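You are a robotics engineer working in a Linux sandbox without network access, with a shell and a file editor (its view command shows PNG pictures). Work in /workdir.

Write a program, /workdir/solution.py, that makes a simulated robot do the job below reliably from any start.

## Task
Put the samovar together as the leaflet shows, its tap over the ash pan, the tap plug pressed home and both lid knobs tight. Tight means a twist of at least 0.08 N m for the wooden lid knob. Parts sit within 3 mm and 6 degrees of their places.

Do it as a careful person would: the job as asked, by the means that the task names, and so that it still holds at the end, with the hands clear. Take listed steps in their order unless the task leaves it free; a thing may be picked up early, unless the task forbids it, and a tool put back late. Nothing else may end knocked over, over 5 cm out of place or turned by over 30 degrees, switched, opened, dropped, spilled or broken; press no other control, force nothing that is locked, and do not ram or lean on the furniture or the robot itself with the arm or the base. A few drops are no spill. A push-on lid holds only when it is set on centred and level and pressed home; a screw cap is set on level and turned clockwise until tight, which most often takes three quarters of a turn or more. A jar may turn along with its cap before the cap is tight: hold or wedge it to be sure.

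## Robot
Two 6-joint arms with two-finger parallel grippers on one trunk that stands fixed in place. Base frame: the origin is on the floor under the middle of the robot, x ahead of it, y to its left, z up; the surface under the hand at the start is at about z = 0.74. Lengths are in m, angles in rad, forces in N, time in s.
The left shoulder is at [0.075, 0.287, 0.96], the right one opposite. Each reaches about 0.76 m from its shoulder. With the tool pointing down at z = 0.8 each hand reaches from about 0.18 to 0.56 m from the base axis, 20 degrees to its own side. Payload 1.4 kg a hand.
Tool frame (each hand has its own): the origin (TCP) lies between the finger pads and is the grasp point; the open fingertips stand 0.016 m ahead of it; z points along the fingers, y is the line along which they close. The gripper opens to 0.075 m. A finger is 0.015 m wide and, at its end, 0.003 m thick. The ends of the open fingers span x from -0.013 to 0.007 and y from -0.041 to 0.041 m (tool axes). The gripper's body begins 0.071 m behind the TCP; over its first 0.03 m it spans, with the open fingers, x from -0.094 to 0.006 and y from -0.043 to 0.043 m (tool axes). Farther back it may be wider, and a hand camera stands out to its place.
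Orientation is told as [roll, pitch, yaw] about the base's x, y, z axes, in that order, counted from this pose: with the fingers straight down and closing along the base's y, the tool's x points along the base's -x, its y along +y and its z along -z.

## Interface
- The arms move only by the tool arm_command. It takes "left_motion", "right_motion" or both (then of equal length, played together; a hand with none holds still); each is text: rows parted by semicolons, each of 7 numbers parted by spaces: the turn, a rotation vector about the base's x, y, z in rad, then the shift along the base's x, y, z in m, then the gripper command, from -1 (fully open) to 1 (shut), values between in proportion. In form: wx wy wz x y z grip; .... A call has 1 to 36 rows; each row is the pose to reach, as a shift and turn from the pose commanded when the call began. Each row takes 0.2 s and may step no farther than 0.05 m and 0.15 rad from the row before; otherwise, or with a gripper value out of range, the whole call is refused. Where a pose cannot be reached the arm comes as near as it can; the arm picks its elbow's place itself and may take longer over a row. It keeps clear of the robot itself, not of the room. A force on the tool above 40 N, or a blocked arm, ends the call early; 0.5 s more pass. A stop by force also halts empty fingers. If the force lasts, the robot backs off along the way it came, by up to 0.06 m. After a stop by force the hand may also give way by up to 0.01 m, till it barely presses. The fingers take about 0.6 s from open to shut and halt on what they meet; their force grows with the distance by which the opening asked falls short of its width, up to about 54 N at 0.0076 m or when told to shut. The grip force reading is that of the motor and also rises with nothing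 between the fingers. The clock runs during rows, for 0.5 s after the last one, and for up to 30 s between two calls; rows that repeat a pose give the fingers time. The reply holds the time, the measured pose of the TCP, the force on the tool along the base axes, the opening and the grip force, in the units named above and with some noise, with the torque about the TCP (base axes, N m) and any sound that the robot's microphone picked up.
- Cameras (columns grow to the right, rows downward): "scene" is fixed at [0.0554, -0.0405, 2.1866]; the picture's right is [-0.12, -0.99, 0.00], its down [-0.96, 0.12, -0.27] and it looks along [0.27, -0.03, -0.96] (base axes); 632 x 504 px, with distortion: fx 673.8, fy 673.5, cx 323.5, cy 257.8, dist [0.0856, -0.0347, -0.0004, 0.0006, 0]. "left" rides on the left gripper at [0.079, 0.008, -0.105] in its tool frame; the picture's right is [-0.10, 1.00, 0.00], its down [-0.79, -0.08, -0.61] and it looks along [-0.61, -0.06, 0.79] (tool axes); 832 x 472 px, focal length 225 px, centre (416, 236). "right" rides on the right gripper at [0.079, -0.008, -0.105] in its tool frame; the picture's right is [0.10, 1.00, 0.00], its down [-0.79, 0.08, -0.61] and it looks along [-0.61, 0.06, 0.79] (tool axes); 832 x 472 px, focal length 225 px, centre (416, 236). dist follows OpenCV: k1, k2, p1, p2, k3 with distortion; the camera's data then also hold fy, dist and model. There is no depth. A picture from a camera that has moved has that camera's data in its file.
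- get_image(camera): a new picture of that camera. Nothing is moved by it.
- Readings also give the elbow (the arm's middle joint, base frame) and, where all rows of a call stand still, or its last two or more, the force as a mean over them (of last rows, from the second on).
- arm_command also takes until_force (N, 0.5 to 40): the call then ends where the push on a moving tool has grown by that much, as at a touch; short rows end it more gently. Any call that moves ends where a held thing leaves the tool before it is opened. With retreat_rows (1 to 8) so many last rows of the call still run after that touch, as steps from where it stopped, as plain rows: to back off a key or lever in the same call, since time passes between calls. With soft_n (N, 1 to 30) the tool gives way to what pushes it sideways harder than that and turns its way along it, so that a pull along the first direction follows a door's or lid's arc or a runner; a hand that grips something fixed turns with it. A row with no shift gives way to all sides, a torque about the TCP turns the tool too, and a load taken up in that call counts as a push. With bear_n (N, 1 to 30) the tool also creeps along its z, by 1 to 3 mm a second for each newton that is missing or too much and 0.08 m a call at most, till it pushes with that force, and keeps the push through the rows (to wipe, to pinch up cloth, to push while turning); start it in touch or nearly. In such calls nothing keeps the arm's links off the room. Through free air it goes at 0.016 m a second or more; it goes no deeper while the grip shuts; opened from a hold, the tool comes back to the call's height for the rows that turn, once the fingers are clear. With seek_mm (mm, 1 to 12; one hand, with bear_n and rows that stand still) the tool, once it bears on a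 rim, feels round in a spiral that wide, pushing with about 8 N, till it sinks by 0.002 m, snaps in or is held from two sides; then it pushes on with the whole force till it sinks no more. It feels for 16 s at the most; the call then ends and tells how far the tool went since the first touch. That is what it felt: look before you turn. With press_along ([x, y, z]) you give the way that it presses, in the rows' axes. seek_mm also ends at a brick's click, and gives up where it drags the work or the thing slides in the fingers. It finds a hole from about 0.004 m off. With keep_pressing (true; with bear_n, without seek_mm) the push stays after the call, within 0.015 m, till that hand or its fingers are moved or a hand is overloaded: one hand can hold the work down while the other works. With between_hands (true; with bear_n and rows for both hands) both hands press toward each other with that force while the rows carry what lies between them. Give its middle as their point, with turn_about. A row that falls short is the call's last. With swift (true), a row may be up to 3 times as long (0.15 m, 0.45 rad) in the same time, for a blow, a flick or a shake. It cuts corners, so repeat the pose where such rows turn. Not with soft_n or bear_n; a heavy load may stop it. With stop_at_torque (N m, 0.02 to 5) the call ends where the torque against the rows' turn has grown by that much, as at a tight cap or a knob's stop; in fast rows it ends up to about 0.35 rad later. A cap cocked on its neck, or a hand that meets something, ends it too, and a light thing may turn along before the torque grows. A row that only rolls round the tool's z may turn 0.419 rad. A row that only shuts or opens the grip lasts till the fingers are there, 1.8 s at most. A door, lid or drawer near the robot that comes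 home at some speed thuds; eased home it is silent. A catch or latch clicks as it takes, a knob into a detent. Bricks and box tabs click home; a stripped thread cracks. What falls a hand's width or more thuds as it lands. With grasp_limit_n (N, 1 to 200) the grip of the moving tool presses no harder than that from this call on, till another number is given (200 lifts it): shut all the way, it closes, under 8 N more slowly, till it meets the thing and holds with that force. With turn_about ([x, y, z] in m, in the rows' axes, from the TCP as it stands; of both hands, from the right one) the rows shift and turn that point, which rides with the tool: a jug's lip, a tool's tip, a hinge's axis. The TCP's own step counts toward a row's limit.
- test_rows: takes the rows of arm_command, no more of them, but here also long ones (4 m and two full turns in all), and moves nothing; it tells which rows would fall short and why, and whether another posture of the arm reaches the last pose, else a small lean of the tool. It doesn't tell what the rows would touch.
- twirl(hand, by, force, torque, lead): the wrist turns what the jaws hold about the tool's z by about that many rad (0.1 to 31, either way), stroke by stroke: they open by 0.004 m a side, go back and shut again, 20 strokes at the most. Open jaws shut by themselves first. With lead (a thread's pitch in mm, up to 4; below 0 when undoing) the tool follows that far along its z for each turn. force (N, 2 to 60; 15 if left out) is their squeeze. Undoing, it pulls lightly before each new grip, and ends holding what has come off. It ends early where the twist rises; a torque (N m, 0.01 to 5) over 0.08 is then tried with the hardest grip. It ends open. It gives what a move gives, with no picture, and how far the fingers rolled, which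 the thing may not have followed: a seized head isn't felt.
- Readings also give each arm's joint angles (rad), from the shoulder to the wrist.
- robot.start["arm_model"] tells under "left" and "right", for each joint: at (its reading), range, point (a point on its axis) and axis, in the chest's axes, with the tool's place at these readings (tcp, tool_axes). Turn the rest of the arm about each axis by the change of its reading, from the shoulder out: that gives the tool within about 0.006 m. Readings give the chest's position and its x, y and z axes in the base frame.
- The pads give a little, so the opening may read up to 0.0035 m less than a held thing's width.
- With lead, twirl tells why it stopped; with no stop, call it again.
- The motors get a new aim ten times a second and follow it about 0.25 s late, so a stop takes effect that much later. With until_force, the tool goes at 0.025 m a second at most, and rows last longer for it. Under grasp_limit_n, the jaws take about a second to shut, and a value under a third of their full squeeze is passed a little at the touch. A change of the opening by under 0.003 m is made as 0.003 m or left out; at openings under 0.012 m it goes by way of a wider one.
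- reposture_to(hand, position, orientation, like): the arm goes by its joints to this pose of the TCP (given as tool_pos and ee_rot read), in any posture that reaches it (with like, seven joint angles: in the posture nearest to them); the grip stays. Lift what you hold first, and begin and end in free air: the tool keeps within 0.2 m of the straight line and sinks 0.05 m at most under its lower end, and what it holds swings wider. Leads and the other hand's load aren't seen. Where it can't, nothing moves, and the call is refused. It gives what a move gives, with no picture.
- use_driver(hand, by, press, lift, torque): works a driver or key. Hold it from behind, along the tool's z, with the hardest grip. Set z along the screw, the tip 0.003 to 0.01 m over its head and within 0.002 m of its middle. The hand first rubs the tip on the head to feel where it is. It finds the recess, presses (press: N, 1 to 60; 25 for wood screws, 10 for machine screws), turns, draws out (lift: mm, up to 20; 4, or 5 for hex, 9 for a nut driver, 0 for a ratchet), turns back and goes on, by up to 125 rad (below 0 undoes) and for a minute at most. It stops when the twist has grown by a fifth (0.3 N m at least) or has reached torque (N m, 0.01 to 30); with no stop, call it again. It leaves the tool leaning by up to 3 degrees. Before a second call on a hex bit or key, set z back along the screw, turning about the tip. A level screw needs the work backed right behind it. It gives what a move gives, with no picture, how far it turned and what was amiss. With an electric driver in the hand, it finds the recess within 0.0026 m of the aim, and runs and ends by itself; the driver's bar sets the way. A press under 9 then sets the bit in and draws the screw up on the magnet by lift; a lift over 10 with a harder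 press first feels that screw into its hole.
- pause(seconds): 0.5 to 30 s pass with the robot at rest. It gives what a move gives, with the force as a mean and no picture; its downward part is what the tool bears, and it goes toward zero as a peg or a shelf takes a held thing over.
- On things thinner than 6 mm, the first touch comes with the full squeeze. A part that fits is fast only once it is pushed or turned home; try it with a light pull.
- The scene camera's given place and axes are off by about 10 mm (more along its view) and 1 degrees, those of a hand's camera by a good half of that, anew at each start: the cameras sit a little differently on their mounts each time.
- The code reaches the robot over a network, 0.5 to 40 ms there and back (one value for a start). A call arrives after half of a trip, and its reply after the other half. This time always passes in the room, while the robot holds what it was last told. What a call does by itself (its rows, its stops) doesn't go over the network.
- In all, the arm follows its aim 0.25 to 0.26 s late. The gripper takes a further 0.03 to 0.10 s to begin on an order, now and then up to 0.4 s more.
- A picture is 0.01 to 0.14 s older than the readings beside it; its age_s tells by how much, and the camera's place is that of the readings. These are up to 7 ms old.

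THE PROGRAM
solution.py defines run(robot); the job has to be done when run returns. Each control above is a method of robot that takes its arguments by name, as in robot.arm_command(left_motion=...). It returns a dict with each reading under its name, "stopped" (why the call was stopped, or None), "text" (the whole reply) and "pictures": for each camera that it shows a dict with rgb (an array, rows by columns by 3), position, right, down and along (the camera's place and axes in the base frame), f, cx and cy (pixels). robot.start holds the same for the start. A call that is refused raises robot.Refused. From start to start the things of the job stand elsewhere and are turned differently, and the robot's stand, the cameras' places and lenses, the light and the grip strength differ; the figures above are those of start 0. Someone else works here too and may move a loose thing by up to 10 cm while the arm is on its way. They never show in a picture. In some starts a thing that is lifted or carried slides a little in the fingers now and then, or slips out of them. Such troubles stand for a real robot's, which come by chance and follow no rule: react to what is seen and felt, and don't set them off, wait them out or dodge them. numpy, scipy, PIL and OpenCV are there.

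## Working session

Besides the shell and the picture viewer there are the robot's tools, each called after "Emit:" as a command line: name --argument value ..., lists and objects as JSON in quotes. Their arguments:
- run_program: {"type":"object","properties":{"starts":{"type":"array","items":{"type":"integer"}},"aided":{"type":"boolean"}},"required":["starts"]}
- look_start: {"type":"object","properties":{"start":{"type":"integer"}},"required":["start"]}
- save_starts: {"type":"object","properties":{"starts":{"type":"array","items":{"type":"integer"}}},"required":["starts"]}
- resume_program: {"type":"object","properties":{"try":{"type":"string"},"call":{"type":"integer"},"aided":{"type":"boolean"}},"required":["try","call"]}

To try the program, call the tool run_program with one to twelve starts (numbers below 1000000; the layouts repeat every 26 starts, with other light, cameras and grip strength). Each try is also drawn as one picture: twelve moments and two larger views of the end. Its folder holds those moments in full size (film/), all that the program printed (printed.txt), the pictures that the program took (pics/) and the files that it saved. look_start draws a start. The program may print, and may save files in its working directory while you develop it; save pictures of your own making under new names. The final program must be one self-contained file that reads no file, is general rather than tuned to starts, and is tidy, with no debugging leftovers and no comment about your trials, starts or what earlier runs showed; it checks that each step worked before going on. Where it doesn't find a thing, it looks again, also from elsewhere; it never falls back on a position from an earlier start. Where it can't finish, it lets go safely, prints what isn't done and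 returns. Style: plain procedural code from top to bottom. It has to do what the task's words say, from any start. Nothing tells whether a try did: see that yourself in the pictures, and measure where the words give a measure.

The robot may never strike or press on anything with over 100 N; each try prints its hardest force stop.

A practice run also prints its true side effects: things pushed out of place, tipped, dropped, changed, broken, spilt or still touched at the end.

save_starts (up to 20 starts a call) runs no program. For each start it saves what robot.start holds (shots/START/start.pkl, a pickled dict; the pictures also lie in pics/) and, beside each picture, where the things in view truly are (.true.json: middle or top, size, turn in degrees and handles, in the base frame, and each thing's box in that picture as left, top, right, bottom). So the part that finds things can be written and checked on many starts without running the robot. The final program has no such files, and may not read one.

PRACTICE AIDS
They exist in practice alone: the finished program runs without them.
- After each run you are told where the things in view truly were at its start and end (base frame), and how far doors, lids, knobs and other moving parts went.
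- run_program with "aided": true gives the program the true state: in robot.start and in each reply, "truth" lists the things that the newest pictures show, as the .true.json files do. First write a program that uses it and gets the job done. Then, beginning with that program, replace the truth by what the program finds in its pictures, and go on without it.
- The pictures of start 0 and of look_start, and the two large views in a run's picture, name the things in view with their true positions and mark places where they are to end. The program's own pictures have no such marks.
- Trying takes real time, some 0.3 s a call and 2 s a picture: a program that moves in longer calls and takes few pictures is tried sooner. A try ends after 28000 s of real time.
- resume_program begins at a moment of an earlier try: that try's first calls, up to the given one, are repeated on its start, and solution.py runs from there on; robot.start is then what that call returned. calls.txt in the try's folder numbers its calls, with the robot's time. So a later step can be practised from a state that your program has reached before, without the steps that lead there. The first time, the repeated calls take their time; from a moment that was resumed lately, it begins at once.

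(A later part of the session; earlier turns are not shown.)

```bash
cd /workdir/dev; wc -l src/*; cat src/a_base.py src/b_shapes.py src/c_filter.py
```

```text
  148 src/a_base.py
  140 src/b_shapes.py
  121 src/c_filter.py
  241 src/d_vision.py
   99 src/e_find.py
  221 src/f_motion.py
   93 src/g_survey.py
  185 src/h_plan.py
  192 src/i_handle.py
   27 src/z_run.py
 1467 total
"""Puts the samovar together, guided by the two hand cameras.

Outline models of the parts are fitted to the pictures. A Kalman filter turns these
fits into the places of the parts and the errors of the arms' readings. Moves are
planned in joint space and lead each joint by its friction.
"""
from itertools import product
from types import SimpleNamespace

import cv2
import numpy as np
from numpy.linalg import inv, norm
from scipy.spatial import ConvexHull
from scipy.spatial.transform import Rotation

TABLE = 0.74
SIDE = {"left": 1, "right": -1}
OTHER = {"left": "right", "right": "left"}
S = SimpleNamespace()  # all that is known of the robot and the parts; filled by begin()


class Trouble(Exception):
    """A step did not work out."""


# ---------------------------------------------------------------- poses

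def unit(v):
    return v / np.maximum(norm(v, axis=-1, keepdims=True), 1e-12)


def wrap(angle, period=2 * np.pi):
    return (angle + period / 2) % period - period / 2


def rot(v):
    v = np.array(v, float)
    return Rotation.from_rotvec(v.reshape(-1, 3)).as_matrix().reshape(*v.shape, 3)


def rvec(R):
    return Rotation.from_matrix(R[..., :3, :3]).as_rotvec()


def pose(R, p=(0, 0, 0)):
    T = np.zeros(np.broadcast_shapes(np.shape(R)[:-2], np.shape(p)[:-1]) + (4, 4))
    T[..., :3, :3], T[..., :3, 3], T[..., 3, 3] = R, p, 1
    return T


def shift(x=0.0, y=0.0, z=0.0):
    return pose(np.eye(3), np.stack(np.broadcast_arrays(x, y, z), -1))


def spin(angle, axis=(0, 0, 1)):
    return pose(rot(np.multiply.outer(angle, axis)))


def twist(x):
    return pose(rot(x[3:]), x[:3])


def yaw_of(T):
    return np.arctan2(T[..., 1, 0] - T[..., 0, 1], T[..., 0, 0] + T[..., 1, 1])


def tilt_of(T):
    return np.arccos(np.clip(T[..., 2, 2], -1, 1))


def upright(T):
    return shift(*T[:3, 3]) @ spin(yaw_of(T))


def apply(T, points):
    return points @ np.swapaxes(T[..., :3, :3], -1, -2) + T[..., None, :3, 3]


def adjoint(T):
    """Takes a small shift and turn from the axes of T to those that T is given in."""
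    R = T[:3, :3]
    return np.block([[R, np.cross(T[:3, 3], R.T).T], [np.zeros((3, 3)), R]])


# ---------------------------------------------------------------- the arms' build

PIVOTS = np.array([[.06, 0, .96], [.08, 0, .96], [.08, 0, 1.224], [.325, 0, 1.284], [.399, 0, 1.284], [.399, 0, 1.284]])
AXES = np.array([[0, 0, 1.], [0, 1, 0], [0, 1, 0], [0, 1, 0], [0, 0, -1], [1, 0, 0]])
FLANGE = pose([[0, 0, 1], [0, 1, 0], [-1, 0, 0]], [.5653, 0, 1.24])
LOWEST = np.array([-2.58, -1.536, -1.25, -1.536, -1.536, -2.059])
HIGHEST = np.array([2.58, 2.059, 1.483, 1.536, 1.536, 2.059])
DOWN = np.diag([-1., 1, -1, 1])


def links(hand, q):
    """How each of the six links is displaced from the posture in which all angles are zero."""
    R = rot(q[..., None] * AXES)
    turns = pose(R, PIVOTS - (R @ PIVOTS[:, :, None])[..., 0])
    chain = [shift(y=0.3 * SIDE[hand])]
    for j in range(6):
        chain.append(chain[-1] @ turns[..., j, :, :])
    return chain[1:]


def forward(hand, q):
    return links(hand, q)[5] @ FLANGE


def jacobian(hand, q, point):
    """Shift of a point that rides with the tool, and turn of the tool, for a turn of each joint."""
    chain = np.array(links(hand, q))
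    axes = (chain[:, :3, :3] @ AXES[:, :, None])[..., 0]
    return np.c_[np.cross(axes, point - apply(chain, PIVOTS[:, None])[:, 0]), axes].T


def inverse(hand, T):
    """Joint angles for tool poses; the elbow comes out past its range where a pose is too far."""
    w = T[..., :3, 3] - .1663 * T[..., :3, 2] - .044 * T[..., :3, 0] - [.06, .3 * SIDE[hand], .96]
    q1 = np.arctan2(w[..., 1], w[..., 0])
    T = spin(-q1) @ T
    pitch, q5 = np.arctan2(-T[..., 2, 2], T[..., 0, 2]), -np.arcsin(np.clip(T[..., 1, 2], -1, 1))
    out, up = np.hypot(w[..., 0], w[..., 1]) - .02 - .074 * np.cos(pitch), w[..., 2] + .074 * np.sin(pitch)
    a, b, d = .264, np.hypot(.245, .06), np.hypot(out, up)
    q2 = np.arctan2(out, up) - np.arccos(np.clip((a * a + d * d - b * b) / (2 * a * d), -1, 1))
    q3 = np.arcsin(np.clip((a * a + b * b - d * d) / (2 * a * b), -1, 1)) + np.arctan2(.06, .245)
    T = spin(q5) @ spin(-pitch, (0, 1, 0)) @ T
    return np.stack([q1, q2, q3, pitch - q2 - q3, q5, np.arctan2(T[..., 2, 1], T[..., 1, 1])], -1)


def leeway(q):
    return np.minimum(q - LOWEST, HIGHEST - q).min(-1)


def finger_section(side, opening, z):
    """The corners of a finger's cross section, z mm ahead of the TCP."""
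    levels = [-70, -52, -13.4, 1.1, 15.5]
    back, thick = np.interp(z, levels, [-94, -52, -26, -17, -5]), np.interp(z, levels, [24.3, 23.3, 6.7, 4.2, 2.2])
    return np.array([(x, side * (500 * opening + y), z) for x in (7, back / 2, back) for y in (0, thick)]) / 1000


def hand_pieces(opening):
    """Convex pieces of the gripper in the tool's axes."""
    spans = [(15.5, 1.1), (1.1, -13.4), (-13.4, -52), (-52, -70)]
    fingers = [np.vstack([finger_section(side, opening, z) for z in span]) for side in (-1, 1) for span in spans]
    body = [product((-94, 8), (-43, 43), (-64, -87)), product((-74, -14), (-30, 30), (-87, -200))]
    return fingers + [np.array(list(corners)) / 1000 for corners in body]


# ---------------------------------------------------------------- the parts' shapes (mm)

# Mean and spread of each tone in lightness, redness and yellowness.
PALETTE = {
    "table": (5.04, -.30, .05, .22, .05, .04), "mirror": (4.65, -.24, .05, .30, .09, .05),
    "steel": (5.25, -.07, .00, .35, .06, .06), "grey": (4.75, -.06, .04, .40, .10, .08),
    "iron": (4.40, .00, .05, .25, .08, .06), "black": (4.00, -.04, .01, .30, .14, .11),
    "brass": (4.65, .19, .60, .28, .13, .15), "bronze": (4.15, .28, .55, .30, .20, .16),
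    "blue": (4.80, -.52, -.32, .28, .13, .10), "navy": (4.25, -.52, -.33, .30, .15, .12),
    "brown": (4.50, .21, .19, .28, .12, .07), "wood": (4.90, .23, .33, .25, .09, .08)}
TONE = {name: i for i, name in enumerate(PALETTE)}
TINT, TINT_SPREAD = np.hsplit(np.float32(list(PALETTE.values())), 2)


def stations(length):
    count = int(np.clip(length / 0.0013, 1, 28 + length / 0.005))
    return (np.arange(count) + 0.5) / count


def lathe(outline, at=(0, 0, 0), axis=(0, 0, 1)):
    """A turned shape from words: tones and radius,height pairs, with ~ at a soft corner.

    A row of its edges holds a point, the edge's run there, both faces' normals and whether it is sharp.
    """
    corners, sharp, tones = [], [], []
    for word in outline.split():
        if word in TONE:
            tone = TONE[word]
        else:
            corners.append([float(v) / 1000 for v in word.rstrip("~").split(",")])
            sharp.append(not word.endswith("~"))
            tones.append(tone)
    at, up = np.array(at) / 1000, unit(np.array(axis, float))
    spoke = unit(np.cross([0.31, 0.95, 0.02], up))
    runs = np.diff(corners, axis=0)
    faces = unit(runs[:, ::-1] * [1, -1])
    edges, cones = [], []
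    for i, (r, z) in enumerate(corners):
        if r > 0:
            out = rot(np.outer(2 * np.pi * stations(2 * np.pi * r), up)) @ spoke
            a, b = faces[max(i - 1, 0)], faces[min(i, len(faces) - 1)]
            edges.append(np.c_[at + r * out + z * up, np.cross(up, out) * 2 * np.pi * r / len(out),
                               a[0] * out + a[1] * up, b[0] * out + b[1] * up, np.full(len(out), sharp[i])])
    out, before, after = (rot(np.outer((np.arange(60) + d) * np.pi / 30, up)) @ spoke for d in (0, -0.5, 0.5))
    for (r, z), (dr, dz), n, tone in zip(corners, runs, faces, tones[1:]):
        cones.append([*(at + z * up), *(up if dz >= 0 else -up), max(abs(dz), 2e-5), r, dr, tone])
        along = stations(np.hypot(dr, dz)) if abs(dz) > max(0.0005, 0.2 * abs(dr)) else []
        edges += [np.c_[at + (r + s * dr) * out + (z + s * dz) * up, (dr * out + dz * up) / len(along),
                        n[0] * before + n[1] * up, n[0] * after + n[1] * up, np.zeros(60)] for s in along]
    return SimpleNamespace(edges=np.vstack(edges), cones=np.array(cones), solids=[])


def rod(tone, a, b, r):
    return lathe(f"{tone} {r},0~ {r},{norm(np.subtract(b, a))}~", a, np.subtract(b, a))


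def solid(top, side, corners):
    """A convex shape, with one tone on top and one on its sides."""
    hull = ConvexHull(np.array(list(corners)) / 1000)
    seams = {tuple(sorted(np.delete(hull.simplices[i], k))): [i, j]
             for i, row in enumerate(hull.neighbors) for k, j in enumerate(row)}
    edges = []
    for ends, faces in seams.items():
        (a, b), (n, m) = hull.points[list(ends)], hull.equations[faces, :3]
        along = stations(norm(b - a)) if n @ m < 0.999 else []
        edges += [[*(a + s * (b - a)), *((b - a) / len(along)), *n, *m, n @ m < 0.5] for s in along]
    planes = np.unique(hull.equations.round(7), axis=0)
    tones = np.where(planes[:, 2] > 0.5, TONE[top], TONE[side])
    return SimpleNamespace(edges=np.array(edges), cones=np.zeros((0, 10)), solids=[np.c_[planes, tones]])


def box(top, side, xs, ys, zs):
    return solid(top, side, product(xs, ys, zs))


def shape(pieces, bulk, blob, period=0.0):
    """Joins pieces. bulk: rounded boxes (radius, top, x, y, half x, half y) for keeping clear.

    blob: tone, radius and height of the patch that it makes from afar. period: the turn after which
    it looks the same, or 0 if it is round. The front, with slot, handle and tap, is at -y.
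    """
    edges = np.vstack([p.edges for p in pieces])
    _, sparse = np.unique((edges[:, :3] / 0.02).round(), axis=0, return_index=True)
    height = edges[:, 2].max()
    return SimpleNamespace(
        edges=edges, cones=np.vstack([p.cones for p in pieces]), solids=[s for p in pieces for s in p.solids],
        points=edges[sparse, :3], middle=np.array([[0, 0, height / 2]]), height=height,
        radius=norm(edges[:, :3] - [0, 0, height / 2], axis=1).max(),
        bulk=np.array([(*b, 0, 0, 0, 0)[:6] for b in bulk]) / 1000, blob=blob, period=period)


SHAPES = {
    "lid": shape(
        [lathe("brass 62,0~ 62,7~ 69.1,8 69.1,9.9~ 26.9,10.5 26.9,22 22.9,22 bronze 22.9,8"),
         *[lathe("steel 2.3,10 2.3,16.2~ 0,16.2", (x, 0, 0)) for x in (-56, 56)]],
        [(69, 11), (27, 22), (3, 17, -56), (3, 17, 56)], ("brass", 69, 10), np.pi),
    "firebox": shape(
        [box("iron", "iron", (-60, 60), (-60, 60), (10.5, 44)), box("black", "black", (-33, 33), (-60.1, -55), (15, 38.5)),
         lathe("iron 34.2,44 34.2,56 steel 30.3,56 iron 30.3,44.1 20.6,44.1 black 0,44.1")],
        [(6, 44, 0, 0, 55, 55), (34, 51)], ("iron", 66, 38), 2 * np.pi),
    "teapot": shape(
        [lathe("navy 24,0 24,8~ blue 31.3,13~ 40.5,20~ 44.3,27~ 44.7,35~ 44.1,43~ 42.3,50~ 37.6,57~ 26.8,65.6 26.8,77 "
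               "23.6,77 navy 23.6,65 black 40,40~ 0,8"),
         rod("black", (-38, 0, 58), (-63.5, 0, 60.6), 4), rod("black", (-71.5, 0, 53.6), (-72, 0, 36), 4),
         rod("black", (-44, 0, 28), (-61.5, 0, 29), 4), rod("blue", (44, 0, 31.7), (55, 0, 38.3), 6.8),
         rod("blue", (60, 0, 42), (63, 0, 57), 5.1), rod("blue", (68, 0, 63.3), (76, 0, 68), 4)],
        [(45, 56), (35, 63), (27, 77), (6, 65, -55, 0, 16), (6, 72, 62, 0, 11)], ("blue", 45, 40), 2 * np.pi),
    "boiler": shape(
        [lathe("bronze 40,0 40,22.4 brass 68,51.3 68,134.7 64.5,134.7 bronze 64.5,54~ 38,28~ 22,28~"),
         lathe("grey 22,28~ 22,172 steel 17.4,172 black 17.4,60~ 0,60"),
         lathe("bronze 0,44.8 10.8,44.8 10.8,67.4 brass 5.9,67.4 bronze 5.9,50~ 0,50", (0, -93.8, 0)),
         rod("brass", (0, -68, 58.5), (0, -82.8, 58.5), 5), rod("brass", (0, -104.8, 58.5), (0, -117, 52.3), 4),
         rod("brass", (0, -116, 52), (0, -117.3, 42), 4),
         *[rod("brown", (x, -15, 112.3), (x, 15, 112.3), 6.2) for x in (-94.8, 94.8)],
         *[rod("brass", (s * 64, y, 108.2), (s * 91.8, y, 112.3), 2.7) for s in (-1, 1) for y in (-24.8, 24.8)]],
        [(69, 135), (22, 172), (9, 119, 0, 0, 92, 19), (11, 68, 0, -97, 0, 16)], ("brass", 70, 90), 2 * np.pi),
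    "pan": shape(
        [box("steel", "grey", (-30, 30), (-36, 60), (1, 2)), box("steel", "grey", (-30.7, 30.7), (58.4, 60.8), (1, 19.6)),
         *[box("steel", "grey", (s * 28.3, s * 30.7), (-37, 60.8), (1, 19.6)) for s in (-1, 1)],
         box("steel", "grey", (-30.7, 30.7), (-36.5, -34.1), (1, 19.6)),
         box("steel", "grey", (-35.6, 35.6), (-40.1, -37.2), (0, 24)),
         box("brown", "brown", (-8.5, 8.5), (-60.2, -40.1), (7.5, 19.2))],
        [(5, 20, 0, 11, 26, 45), (3, 24, 0, -38.5, 33), (5, 19, 0, -50, 4, 6)], ("steel", 44, 12), 2 * np.pi),
    "grate": shape([lathe("black 28,0 28,5 iron 5.8,5 black 5.8,21 iron 0,21")], [(28, 5), (6, 21)], ("iron", 28, 5)),
    "cap": shape([lathe("navy 17,0 17,6~ blue 26.6,6.5 26.6,9.7~ 6.7,16 black 6.7,27.8 iron 5.5,29~ 0,29")],
                 [(27, 13), (7, 29)], ("blue", 27, 12)),
    "block": shape([lathe("wood 22,0 22,16 6.2,16 black 6.2,4~")], [(22, 16)], ("wood", 22, 14)),
    "crown": shape([lathe("mirror 25.4,0 25.4,22~ 30,24.4 30,38 steel 26.8,38 grey 26.8,28~ steel 18.7,28 mirror 18.7,25~")],
                   [(30, 38)], ("steel", 30, 34)),
    "strainer": shape([lathe("mirror 21.5,0 21.5,30~ 27.6,32.4 27.6,33 steel 19.5,33 grey 19.5,2~ 0,2")],
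                      [(28, 33)], ("steel", 28, 33)),
    "plug": shape(
        [lathe("brass 0,0 5.3,0 5.3,23.7 0,23.7"),
         solid("brass", "brass", [(s * x, y, z) for s in (-1, 1) for y in (-2.75, 2.75)
                                  for x, z in ((5.9, 26), (13, 36.3), (13, 39.3), (1.8, 50))])],
        [(6, 24), (3, 50, 0, 0, 10)], ("brass", 11, 32), np.pi),
    "knob 1": shape([lathe("brown 0,0 8.5,0 11.9,13.3~ 11.9,19 9.2,22~ 0,22")], [(12, 22)], ("brown", 13, 15))}
SHAPES["knob 2"] = SHAPES["knob 1"]


# ---------------------------------------------------------------- the estimate of arms and parts

# How far each arm may be from its readings: its base, joint zeros, play and sag, its camera's
# mount, and a drift that changes with the posture.
ARM_DOUBT = {"base": [.008, .008, .006, .012, .012, .015], "zero": [.01, .02, .015, .055, .035, .035],
             "play": [.0013] * 6, "sag": [0, .001, .001, .008, .008, 0],
             "drift": [.001, .001, .001, .0035, .0035, .0035], "mount": [.0004] * 3 + [.003] * 3}
KEYS = [*product(SIDE, ARM_DOUBT), *SHAPES]
SLOT = {key: slice(6 * i, 6 * i + 6) for i, key in enumerate(KEYS)}
PLAY = np.array([.003, .001, .0004, .0017, .0035, .004])
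LINK_MASSES = [(1, 1.3, [.08, 0, 1.09]), (2, .9, [.2, 0, 1.28]), (3, .45, [.39, 0, 1.33]), (5, 1.1, [.47, 0, 1.284])]


def own_weight(hand, q):
    """The torques with which the joints hold up the arm."""
    chain = links(hand, q)
    return sum(9.81 * mass * jacobian(hand, q, apply(chain[k], np.array([at]))[0])[2] * (np.arange(6) <= k)
               for k, mass, at in LINK_MASSES)


def joint_error(arm):
    zero, play, sag = (S.x[SLOT[arm.hand, kind]] for kind in ("zero", "play", "sag"))
    return zero + (play - PLAY) * arm.strain + sag * arm.torque


def tool_at(arm, q):
    """Where the tool truly is when the joints read q."""
    return twist(S.x[SLOT[arm.hand, "base"]]) @ forward(arm.hand, q + joint_error(arm)) @ twist(S.x[SLOT[arm.hand, "drift"]])


def joints_for(hand, T):
    """What the joints read when the tool truly is at T."""
    bare = inv(twist(S.x[SLOT[hand, "base"]])) @ T @ inv(twist(S.x[SLOT[hand, "drift"]]))
    return inverse(hand, bare) - joint_error(S.arm[hand])


def tool_frame(arm):
    """The tool's pose, and how it shifts and turns with the filter's state."""
    T, J = tool_at(arm, arm.q), np.zeros((6, len(S.x)))
    screws = jacobian(arm.hand, arm.q + joint_error(arm), np.zeros(3))
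    for kind, block in zip(ARM_DOUBT, [np.eye(6), screws, screws * arm.strain, screws * arm.torque, adjoint(T)]):
        J[:, SLOT[arm.hand, kind]] = block
    return T, J


def camera_frame(arm):
    T, J = tool_frame(arm)
    T = T @ S.mount[arm.hand] @ twist(S.x[SLOT[arm.hand, "mount"]])
    J[:, SLOT[arm.hand, "mount"]] = adjoint(T)
    return T, J


def frame(name):
    """The same for the table, a hand or a part. Each part rides on one of these, its parent."""
    if name == "table":
        return np.eye(4), np.zeros((6, len(S.x)))
    if name in SIDE:
        return tool_frame(S.arm[name])
    T, J = frame(S.parent[name])
    T = T @ S.offset[name]
    J[:, SLOT[name]] = adjoint(T)
    return T, J


def where(name):
    if name in SIDE:
        return tool_at(S.arm[name], S.arm[name].q)
    return np.eye(4) if name == "table" else where(S.parent[name]) @ S.offset[name]


def rides_on(name, carrier):
    return name == carrier or name in S.parent and rides_on(S.parent[name], carrier)


def doubt(key, spread):
    S.P[SLOT[key], SLOT[key]] += np.diag(np.square(spread))


def declare(name, parent, offset, spread):
    """Starts afresh with a part."""
    S.parent[name], S.offset[name] = parent, offset
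    S.P[SLOT[name]] = S.P[:, SLOT[name]] = 0
    doubt(name, spread)


def hand_over(name, parent):
    """From now on the part rides on another parent."""
    (T, J), (parent_T, parent_J) = frame(name), frame(parent)
    F = np.eye(len(S.x))
    F[SLOT[name]] = adjoint(inv(T)) @ (J - parent_J)
    S.P = F @ S.P @ F.T
    S.parent[name], S.offset[name] = parent, inv(parent_T) @ T


def let_drift(hand, change):
    keep, slot = np.exp(-change), SLOT[hand, "drift"]
    S.x[slot] *= keep
    S.P[slot] *= keep
    S.P[:, slot] *= keep
    doubt((hand, "drift"), np.multiply(ARM_DOUBT["drift"], np.sqrt(1 - keep ** 2)))


def expect(view, name):
    """A part's pose in a camera's axes, the covariance of that in its own axes, and its link to the state."""
    (T, J), (C, camera_J) = frame(name), camera_frame(view.arm)
    link = adjoint(inv(T)) @ (J - camera_J)
    return inv(C) @ T, link @ S.P @ link.T + 1e-10 * np.eye(6), link


def absorb(link, spread, fitted):
    """Updates the filter with a fit, which moved a part from where it was expected."""
    gain = S.P @ link.T @ inv(spread)
    S.x += gain @ fitted.move
    S.P -= gain @ (spread - fitted.spread) @ gain.T
    S.P = (S.P + S.P.T) / 2
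    for name in S.parent:
        S.offset[name] = S.offset[name] @ twist(S.x[SLOT[name]])
    for name in SHAPES:
        S.x[SLOT[name]] = 0
```

```bash
cd /workdir/dev; cat src/d_vision.py src/e_find.py
```

```text
# ---------------------------------------------------------------- fitting outlines to pictures

FOCAL, CENTRE = 224.9, np.array([415.5, 235.5])
OPPONENT = np.float32([[.333, .333, .333], [1.5, -1.5, 0], [.4, .4, -.8]]).T
FINGER_OUTLINES = {
    -1: [(-44, -23.5, -62.5), (7, -24, -62.3), (7.2, -23.8, -54.6), (7.3, -6.5, -13.5), (6.9, -1.9, 13.6), (5.4, 0, 15),
         (-4.8, 0, 15.1), (-17.6, 0, 1.1), (-49.3, 0, -45.9)],
    1: [(-39.5, 0, -36.5), (-17.6, 0, 1.1), (-4.7, 0, 15.3), (5.7, 0, 14.7), (6.7, 2.1, 13.9), (7.1, 6.8, -13.4),
        (7.1, 21.3, -47.9), (6.1, 23.1, -51.8), (4.6, 24.3, -69.3), (-32, 24.5, -69.1)]}


def project(p):
    return p[..., :2] / np.maximum(p[..., 2:], 1e-3) * FOCAL + CENTRE


def rays(uv):
    return np.concatenate([(uv - CENTRE) / FOCAL, np.ones_like(uv[..., :1])], -1)


def sample(image, uv):
    if uv.size == 0:
        return np.zeros(uv.shape[:-1] + image.shape[2:], image.dtype)
    values = cv2.remap(image, np.float32(uv).reshape(len(uv), -1, 2), None, cv2.INTER_LINEAR, borderMode=cv2.BORDER_REPLICATE)
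    return values.reshape(uv.shape[:-1] + image.shape[2:])


def in_sight(view, uv):
    return sample(view.clear, uv) == 255


def cast(bodies, points):
    """For rays from the camera through the points: the share of the way at which a body is met, and its tone."""
    shares, tones = [np.full(len(points), 1e9)], [np.zeros(len(points))]
    for form, T in bodies:
        eye, ways = inv(T)[:3, 3], points @ T[:3, :3]
        for planes in form.solids:
            slope = ways @ planes[:, :3].T + 1e-12
            t = -(planes[:, :3] @ eye + planes[:, 3]) / slope
            enter, leave = np.where(slope < 0, t, 0), np.where(slope > 0, t, np.inf).min(1)
            shares.append(np.where(enter.max(1) < leave, enter.max(1), np.inf))
            tones.append(planes[enter.argmax(1), 4])
        if len(form.cones):
            e, up = eye - form.cones[:, :3], form.cones[:, 3:6]
            height, r, flare, tone = form.cones[:, 6:].T
            k, ez, dz = flare / height, (e * up).sum(1), ways @ up.T
            a = (ways * ways).sum(1)[:, None] - (1 + k * k) * dz * dz
            b = ways @ e.T - (ez + k * (r + k * ez)) * dz
            square = b * b - a * ((e * e).sum(1) - ez * ez - (r + k * ez) ** 2)
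            t = (np.multiply.outer([-1, 1], np.sqrt(np.abs(square))) - b) / a
            z = ez + t * dz
            t = np.where((square > 0) & (t > 0) & (z >= 0) & (z <= height), t, np.inf).min(0)
            shares.append(t.min(1))
            tones.append(tone[t.argmin(1)])
    return np.min(shares, 0), np.array(tones, int)[np.argmin(shares, 0), np.arange(len(points))]


def neighbours(view, name, T):
    """The known parts that may show before or behind a part at T, all in the camera's axes."""
    from_world = inv(camera_frame(view.arm)[0])
    middle = apply(T, SHAPES[name].middle)[0]
    bodies = []
    for other in S.parent:
        form, U = SHAPES[other], from_world @ where(other)
        at = apply(U, form.middle)[0]
        if other != name and norm(unit(at) - unit(middle)) < form.radius / norm(at) + SHAPES[name].radius / norm(middle):
            bodies.append((form, U))
    return bodies


def edge_pixels(edges, T):
    """Pixel, normal and length in the picture of each piece of edge."""
    uv = project(apply(T, edges[:, :3]))
    run = project(apply(T, edges[:, :3] + edges[:, 3:6])) - uv
    return uv, unit(run[:, ::-1] * [1, -1]), norm(run, axis=1)


def outline(view, form, T, others):
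    """The edges of a shape at T that should show, the colour step across each, and its weight."""
    edges, bodies = form.edges, [(form, T), *others]
    sight = edges[:, :3] - inv(T)[:3, 3]
    a, b = (np.einsum("ij,ij->i", sight, edges[:, k:k + 3]) < 0 for k in (6, 9))
    edges = edges[np.where(edges[:, 12] > 0, a | b, a != b)]
    points = apply(T, edges[:, :3] + 0.0004 * unit(edges[:, 6:9] + edges[:, 9:12]))
    shown = in_sight(view, project(points))
    edges = edges[shown][cast(bodies, points[shown])[0] > 1]
    uv, normal, length = edge_pixels(edges, T)
    step = np.subtract(*np.split(TINT[cast(bodies, rays(np.r_[uv + .8 * normal, uv - .8 * normal]))[1]], 2))
    return edges, step, np.minimum(length, 2.5) * np.where(step.any(1), 1, 0.4)


def pixel_motion(points, T):
    """How points of a body move in the picture for a small shift and turn in its own axes."""
    p = apply(T, points)
    slope = FOCAL / p[:, 2, None, None] * (T[:2, :3] - (p[:, :2] / p[:, 2:])[:, :, None] * T[2, :3])
    return np.concatenate([slope, np.cross(points[:, None], slope)], 2)


def edge_strength(difference, level, step):
    """Size of colour differences, and how far each is an edge with the step that is expected."""
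    slope = difference / (level + 30) @ OPPONENT
    size = np.sqrt(np.einsum("...i,...i", slope, slope)) + 1e-6
    agrees = 1 / (1 + np.exp(-8 * (slope @ np.float32(step[:, :, None]))[..., 0] / size))
    return size, agrees * np.maximum(size - 0.02, 0) / (size + 0.08)


def edge_offsets(view, uv, normal, step, reach):
    """How far along its normal each edge is seen, and how surely."""
    s = np.arange(-np.ceil(2.5 * reach + 2.5), np.ceil(2.5 * reach + 3.5))
    at = uv[:, None] + s[:, None] * normal[:, None]
    colours = sample(view.fine, at)
    size, strength = edge_strength(colours[:, 2:] - colours[:, :-2], sample(view.soft, at[:, 1:-1]), step)
    a, b, c = size[:, :-2], size[:, 1:-1], size[:, 2:]
    offset = s[2:-2] + np.clip(0.5 * (c - a) / np.maximum(2 * b - a - c, 1e-9), -.5, .5)
    weight = ((b > a) & (b >= c)) * strength[:, 1:-1] ** 2 * np.exp(-.5 * (offset / reach) ** 2)
    total = weight.sum(1)
    return (weight * offset).sum(1) / (total + 1e-12), total / (total + .15)


def best_move(view, edges, step, weight, T, moves, penalty):
    """Of many moves of an outline, the one that lays it best on the picture's edges."""
    some = np.searchsorted(np.cumsum(weight), (np.arange(90) + .5) / 90 * weight.sum())
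    uv, normal, _ = edge_pixels(edges[some], T)
    at = uv[:, None] + np.swapaxes(pixel_motion(edges[some, :3], T) @ moves.T, 1, 2)
    ahead, behind = (sample(view.fine, at + d * normal[:, None]) for d in (1.6, -1.6))
    return moves[np.argmax(edge_strength((ahead - behind) / 2, (ahead + behind) / 2, step[some])[1].mean(0) - penalty)]


def fit(view, edges_at, T, spread):
    """Moves an outline, expected at T with this covariance, onto the picture. None if too little of it shows."""
    edges, step, weight = edges_at(T)
    if weight.sum() < 20:
        return None
    centre = np.average(edges[:, :3], 0, weight)
    motion = pixel_motion(centre[None], T)[0]
    variances, axes = np.linalg.eigh(motion @ spread @ motion.T)
    move = np.zeros(6)
    if variances[1] > 1:
        counts = np.minimum(np.ceil(2 * np.sqrt(variances)), 18).astype(int)
        grid = np.array(list(product(*[np.linspace(-3.3, 3.3, 2 * n + 1) for n in counts])))
        grid = grid[norm(grid, axis=1) < 3.5]
        moves = grid / np.sqrt(variances) @ axes.T @ motion @ spread
        move = best_move(view, edges, step, weight, T, moves, 0.004 * (grid ** 2).sum(1))
    lever = adjoint(shift(*centre))
    floor = lever @ np.diag([0.0002 + 0.001 * norm(T[:3, 3])] * 3 + [0.004] * 3) ** 2 @ lever.T
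    for reaches in (2.2, 1.8, 1.4), (1.2, 1.0, 0.9, 0.9):
        edges, step, weight = edges_at(T @ twist(move))
        for reach in reaches:
            uv, normal, _ = edge_pixels(edges, T @ twist(move))
            offset, sure = edge_offsets(view, uv, normal, step, reach)
            J = np.einsum("ij,ijk->ik", normal, pixel_motion(edges[:, :3], T @ twist(move)))
            weighted = J.T * sure * weight / 2.5
            soften = inv(np.eye(6) + weighted @ J @ floor)
            after = inv(soften @ weighted @ J + inv(spread))
            move = after @ soften @ weighted @ (offset + J @ move)
    return SimpleNamespace(move=move, spread=after, T=T @ twist(move), size=weight.sum(),
                           score=sure @ weight / (weight.sum() + 5), surprise=np.sqrt(move @ inv(spread) @ move))


def fit_part(view, name, T, spread):
    others = neighbours(view, name, T)
    return fit(view, lambda U: outline(view, SHAPES[name], U, others), T, spread)


def likeness(view, uv, tones):
    """How well the colours at these pixels go with these tones, from 0 to 1."""
    miss = (np.log(sample(view.fine, uv) * view.gain + 30) @ OPPONENT - TINT[tones]) / TINT_SPREAD[tones]
    return 1 / (1 + (np.einsum("...i,...i", miss, miss) / 7) ** 3)


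def colour_match(view, name, T):
    """How well the colours go with a part at T, and the share of it that shows."""
    form = SHAPES[name]
    corners = project(apply(T, form.points))
    uv = corners.min(0) + np.ptp(corners, axis=0) * np.mgrid[-.1:1.1:24j, -.1:1.1:24j].reshape(2, -1).T
    depth, tones = cast([(form, T)], rays(uv))
    shown = (depth < cast(neighbours(view, name, T), rays(uv))[0]) & in_sight(view, uv)
    return likeness(view, uv, tones) @ shown / max(shown.sum(), 1), shown.sum() / max((depth < 9).sum(), 1)


def clear_of_hands(hand, opening, others=()):
    """The pixels of a hand's camera that neither its own gripper nor other convex pieces cover."""
    clear = np.full((472, 832), 255, np.uint8)
    for piece in [*(apply(inv(S.mount[hand]), p) for p in hand_pieces(opening)), *others]:
        if piece[:, 2].max() > 0.01:
            corners = project(np.c_[piece[:, :2], np.maximum(piece[:, 2], 0.01)])
            cv2.fillConvexPoly(clear, cv2.convexHull(np.int32(corners.round())), 0)
    return cv2.erode(clear, np.ones((7, 7)), borderValue=0)


def make_view(hand, rgb):
    """A picture together with the arm's readings and with the gains that make the table its usual green."""
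    fine = cv2.GaussianBlur(np.float32(rgb), (0, 0), 0.7)
    view = SimpleNamespace(arm=S.arm[hand], fine=fine, soft=cv2.GaussianBlur(fine, (0, 0), 3))
    if hand not in S.mount:
        S.mount[hand] = find_mount(view)
    from_world = inv(camera_frame(view.arm)[0])
    other = [apply(from_world @ where(OTHER[hand]), p) for p in hand_pieces(S.arm[OTHER[hand]].opening)]
    view.clear = clear_of_hands(hand, view.arm.opening, other)
    uv = project(apply(from_world, np.mgrid[.28:.62:30j, -.45:.5:80j, TABLE:TABLE:1j].reshape(3, -1).T))
    colours = sample(fine, uv[in_sight(view, uv)])
    if hand in S.gain:
        colours = colours[np.abs(np.log(colours * S.gain[hand] + 30) @ OPPONENT - TINT[0])[:, 1:].max(1) < 0.12]
    if len(colours) > 50:
        S.gain[hand] = np.float32([115, 145, 120]) / np.median(colours, 0)
    view.gain = S.gain.get(hand, 1)
    return view


def find_mount(view):
    """The camera's pose on its hand, from the outline of the fingers."""
    side = SIDE[view.arm.hand]
    lines = [(np.array(line) / 1000 + [0, s * view.arm.opening / 2, 0])[::side] * [1, side, 1]
             for s, line in FINGER_OUTLINES.items()]
    edges = np.array([[*(a + s * (b - a)), *unit(b - a) / 1000]
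                      for line in lines for a, b in zip(line, line[1:]) for s in stations(norm(b - a))])
    step, weight = np.tile([1, 0, 0], (len(edges), 1)), np.full(len(edges), 2)
    T = inv(shift(.079, .0075 * side, -.1045) @ spin(np.pi / 2 + .0975 * side) @ spin(-.659, (1, 0, 0)))
    moves = np.pad(np.mgrid[-8:9, -6:7, -8:9].reshape(3, -1).T, ((0, 0), (0, 3)))
    for pitch in 0.002, 0.0007:
        T = T @ twist(best_move(view, edges, step, weight, T, moves * pitch, 0))
    for _ in range(3):
        T = fit(view, lambda _: (edges, step, weight), T, np.diag([.002] * 3 + [.008] * 3) ** 2).T
    return inv(T)


def track(view, names=None):
    """Fits known parts in a picture, the surest first, and updates the filter. Tells of each in sight if it is there."""
    eye = camera_frame(view.arm)[0][:3, 3]
    seen = {}
    for name in sorted(names or S.parent, key=lambda n: norm(where(n)[:3, 3] - eye) / min(SHAPES[n].radius, 0.05)):
        T, spread, link = expect(view, name)
        fitted = fit_part(view, name, T, spread) if norm(T[:3, 3]) < 0.7 else None
        if fitted:
            colour, share = colour_match(view, name, fitted.T)
            seen[name] = fitted.score > 0.3 and colour > 0.45 and fitted.surprise < 6
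            note("track", name, seen[name], fitted.score, colour, share, fitted.size, fitted.surprise, fitted.move * 1000)  # DEV
            if seen[name]:
                absorb(link, spread, fitted)
    return seen


# ---------------------------------------------------------------- finding the parts

GRID = np.mgrid[0.14:0.88:0.003, -0.68:0.72:0.003].transpose(1, 2, 0)


def standing(across, turn):
    """The doubt about a part that stands flat on something."""
    return [across, across, 0.0002, 0.002, 0.002, turn]


def disc_sum(image, radius):
    reach = int(radius / 3)
    return cv2.filter2D(image, -1, np.float32(np.hypot(*np.mgrid[-reach:reach + 1, -reach:reach + 1]) <= radius / 3))


def blobs(views, tone, radius, height):
    """Places on the table with a patch of this tone and size, the likeliest first."""
    total, weight = np.zeros((2, *GRID.shape[:2]), np.float32)
    for view in views:
        p = apply(inv(camera_frame(view.arm)[0]), np.insert(GRID, 2, TABLE + height / 1000, 2))
        uv = project(p)
        sharpness = in_sight(view, uv) / np.maximum(np.einsum("...i,...i", p, p), 0.08) ** 2
        total += sharpness * likeness(view, uv, TONE[tone])
        weight += sharpness
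    patch = total / (weight + 0.5)
    inner, outer = (disc_sum(patch, r) for r in (radius, 1.35 * radius + 6))
    score = (inner - 0.8 * (outer - inner)) / (np.pi * radius ** 2 / 9)
    peaks = (score == cv2.dilate(score, np.ones((11, 11)))) & (score > 0.12)
    return GRID[peaks][np.argsort(-score[peaks])]


def gap_to(name, points):
    """How far points are from the bulk of a part."""
    p = apply(inv(where(name)), points)[..., None, :]
    bulk = SHAPES[name].bulk
    aside = norm(np.maximum(np.abs(p[..., :2] - bulk[:, 2:4]) - bulk[:, 4:], 0), axis=-1) - bulk[:, 0]
    above = np.maximum(p[..., 2] - bulk[:, 1], -p[..., 2])
    return (np.hypot(np.maximum(aside, 0), np.maximum(above, 0)) + np.minimum(np.maximum(aside, above), 0)).min(-1)


def best_turn(name, fits):
    """The turn about its own axis with which a part goes best with these pictures and poses."""
    form = SHAPES[name]
    turns = np.arange(0, form.period, np.pi / 2 if name == "firebox" else form.period / 72)
    evidence = np.zeros(len(turns))
    for view, T in fits:
        others = neighbours(view, name, T)
        for i, U in enumerate(T @ spin(turns)):
            edges, step, weight = outline(view, form, U, others)
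            uv, normal, _ = edge_pixels(edges, U)
            evidence[i] += (edge_offsets(view, uv, normal, step, 1.0)[1] - np.where(step.any(1), 0.25, 0.1)) @ weight
    note("turn", name, turns[evidence.argmax()], np.sort(evidence[(evidence >= np.roll(evidence, 1)) & (evidence >= np.roll(evidence, -1))] - evidence.max())[::-1][1:4])  # DEV
    return wrap(turns[evidence.argmax()], form.period)


def examine(views, name, T, spread):
    """Fits a part near T in the pictures that show that place best. Gives a score, the pose and the fits."""
    cameras = [camera_frame(view.arm)[0] for view in views]
    worth = np.array([colour_match(view, name, inv(C) @ T)[1] ** 2 / max(norm((C - T)[:3, 3]), 0.25)
                      for view, C in zip(views, cameras)])
    scores, fits = [], []
    for i in np.argsort(-worth)[:5]:
        if worth[i] > max(0.8, 0.5 * worth.max()):
            declare(name, "table", T, spread)
            fitted = fit_part(views[i], name, *expect(views[i], name)[:2])
            del S.parent[name]
            if fitted:
                scores.append(fitted.score * colour_match(views[i], name, fitted.T)[0])
                fits.append((views[i], fitted.T))
                if scores[-1] == max(scores):
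                    found = cameras[i] @ fitted.T
                    T = shift(*found[:2, 3], T[2, 3]) @ spin(yaw_of(found @ inv(T))) @ pose(T[:3, :3])
    return np.mean(scores or 0), T, fits


def find(views, name, least=0.25):
    """Searches pictures for a part that stands on the table, and declares it if it is there."""
    form = SHAPES[name]
    S.parent.pop(name, None)
    places = [xy for xy in blobs(views, *form.blob)
              if all(gap_to(other, np.array([[*xy, TABLE + 0.003]]))[0] > 0.005 for other in S.parent)]
    found = []
    for xy in places[:3]:
        cornered = name in ("firebox", "pan")
        score, T, fits = examine(views, name, shift(*xy, TABLE), standing(0.004 + form.radius / 12, 0.001))
        if cornered and fits:
            turns = np.arange(0, np.pi / 2 if name == "firebox" else 2 * np.pi, np.pi / 12)
            tries = [examine([fits[0][0]], name, U, standing(0.008, 0.1)) for U in shift(*xy, TABLE) @ spin(turns)]
            score, T, fits = examine(views, name, max(tries, key=lambda t: t[0])[1], standing(0.004, 0.05))
        if form.period and name != "pan" and score > least / 2:
            score, T, fits = examine(views, name, T @ spin(best_turn(name, fits)), standing(0.004, 0.05))
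        note("find", name, xy, T[:2, 3], score, len(fits))  # DEV
        found.append((score, T))
    score, T = max(found, key=lambda f: f[0], default=(0, None))
    if score > least:
        declare(name, "table", T, standing(0.004, 0.05 if form.period else 0.001))
    return score > least
```

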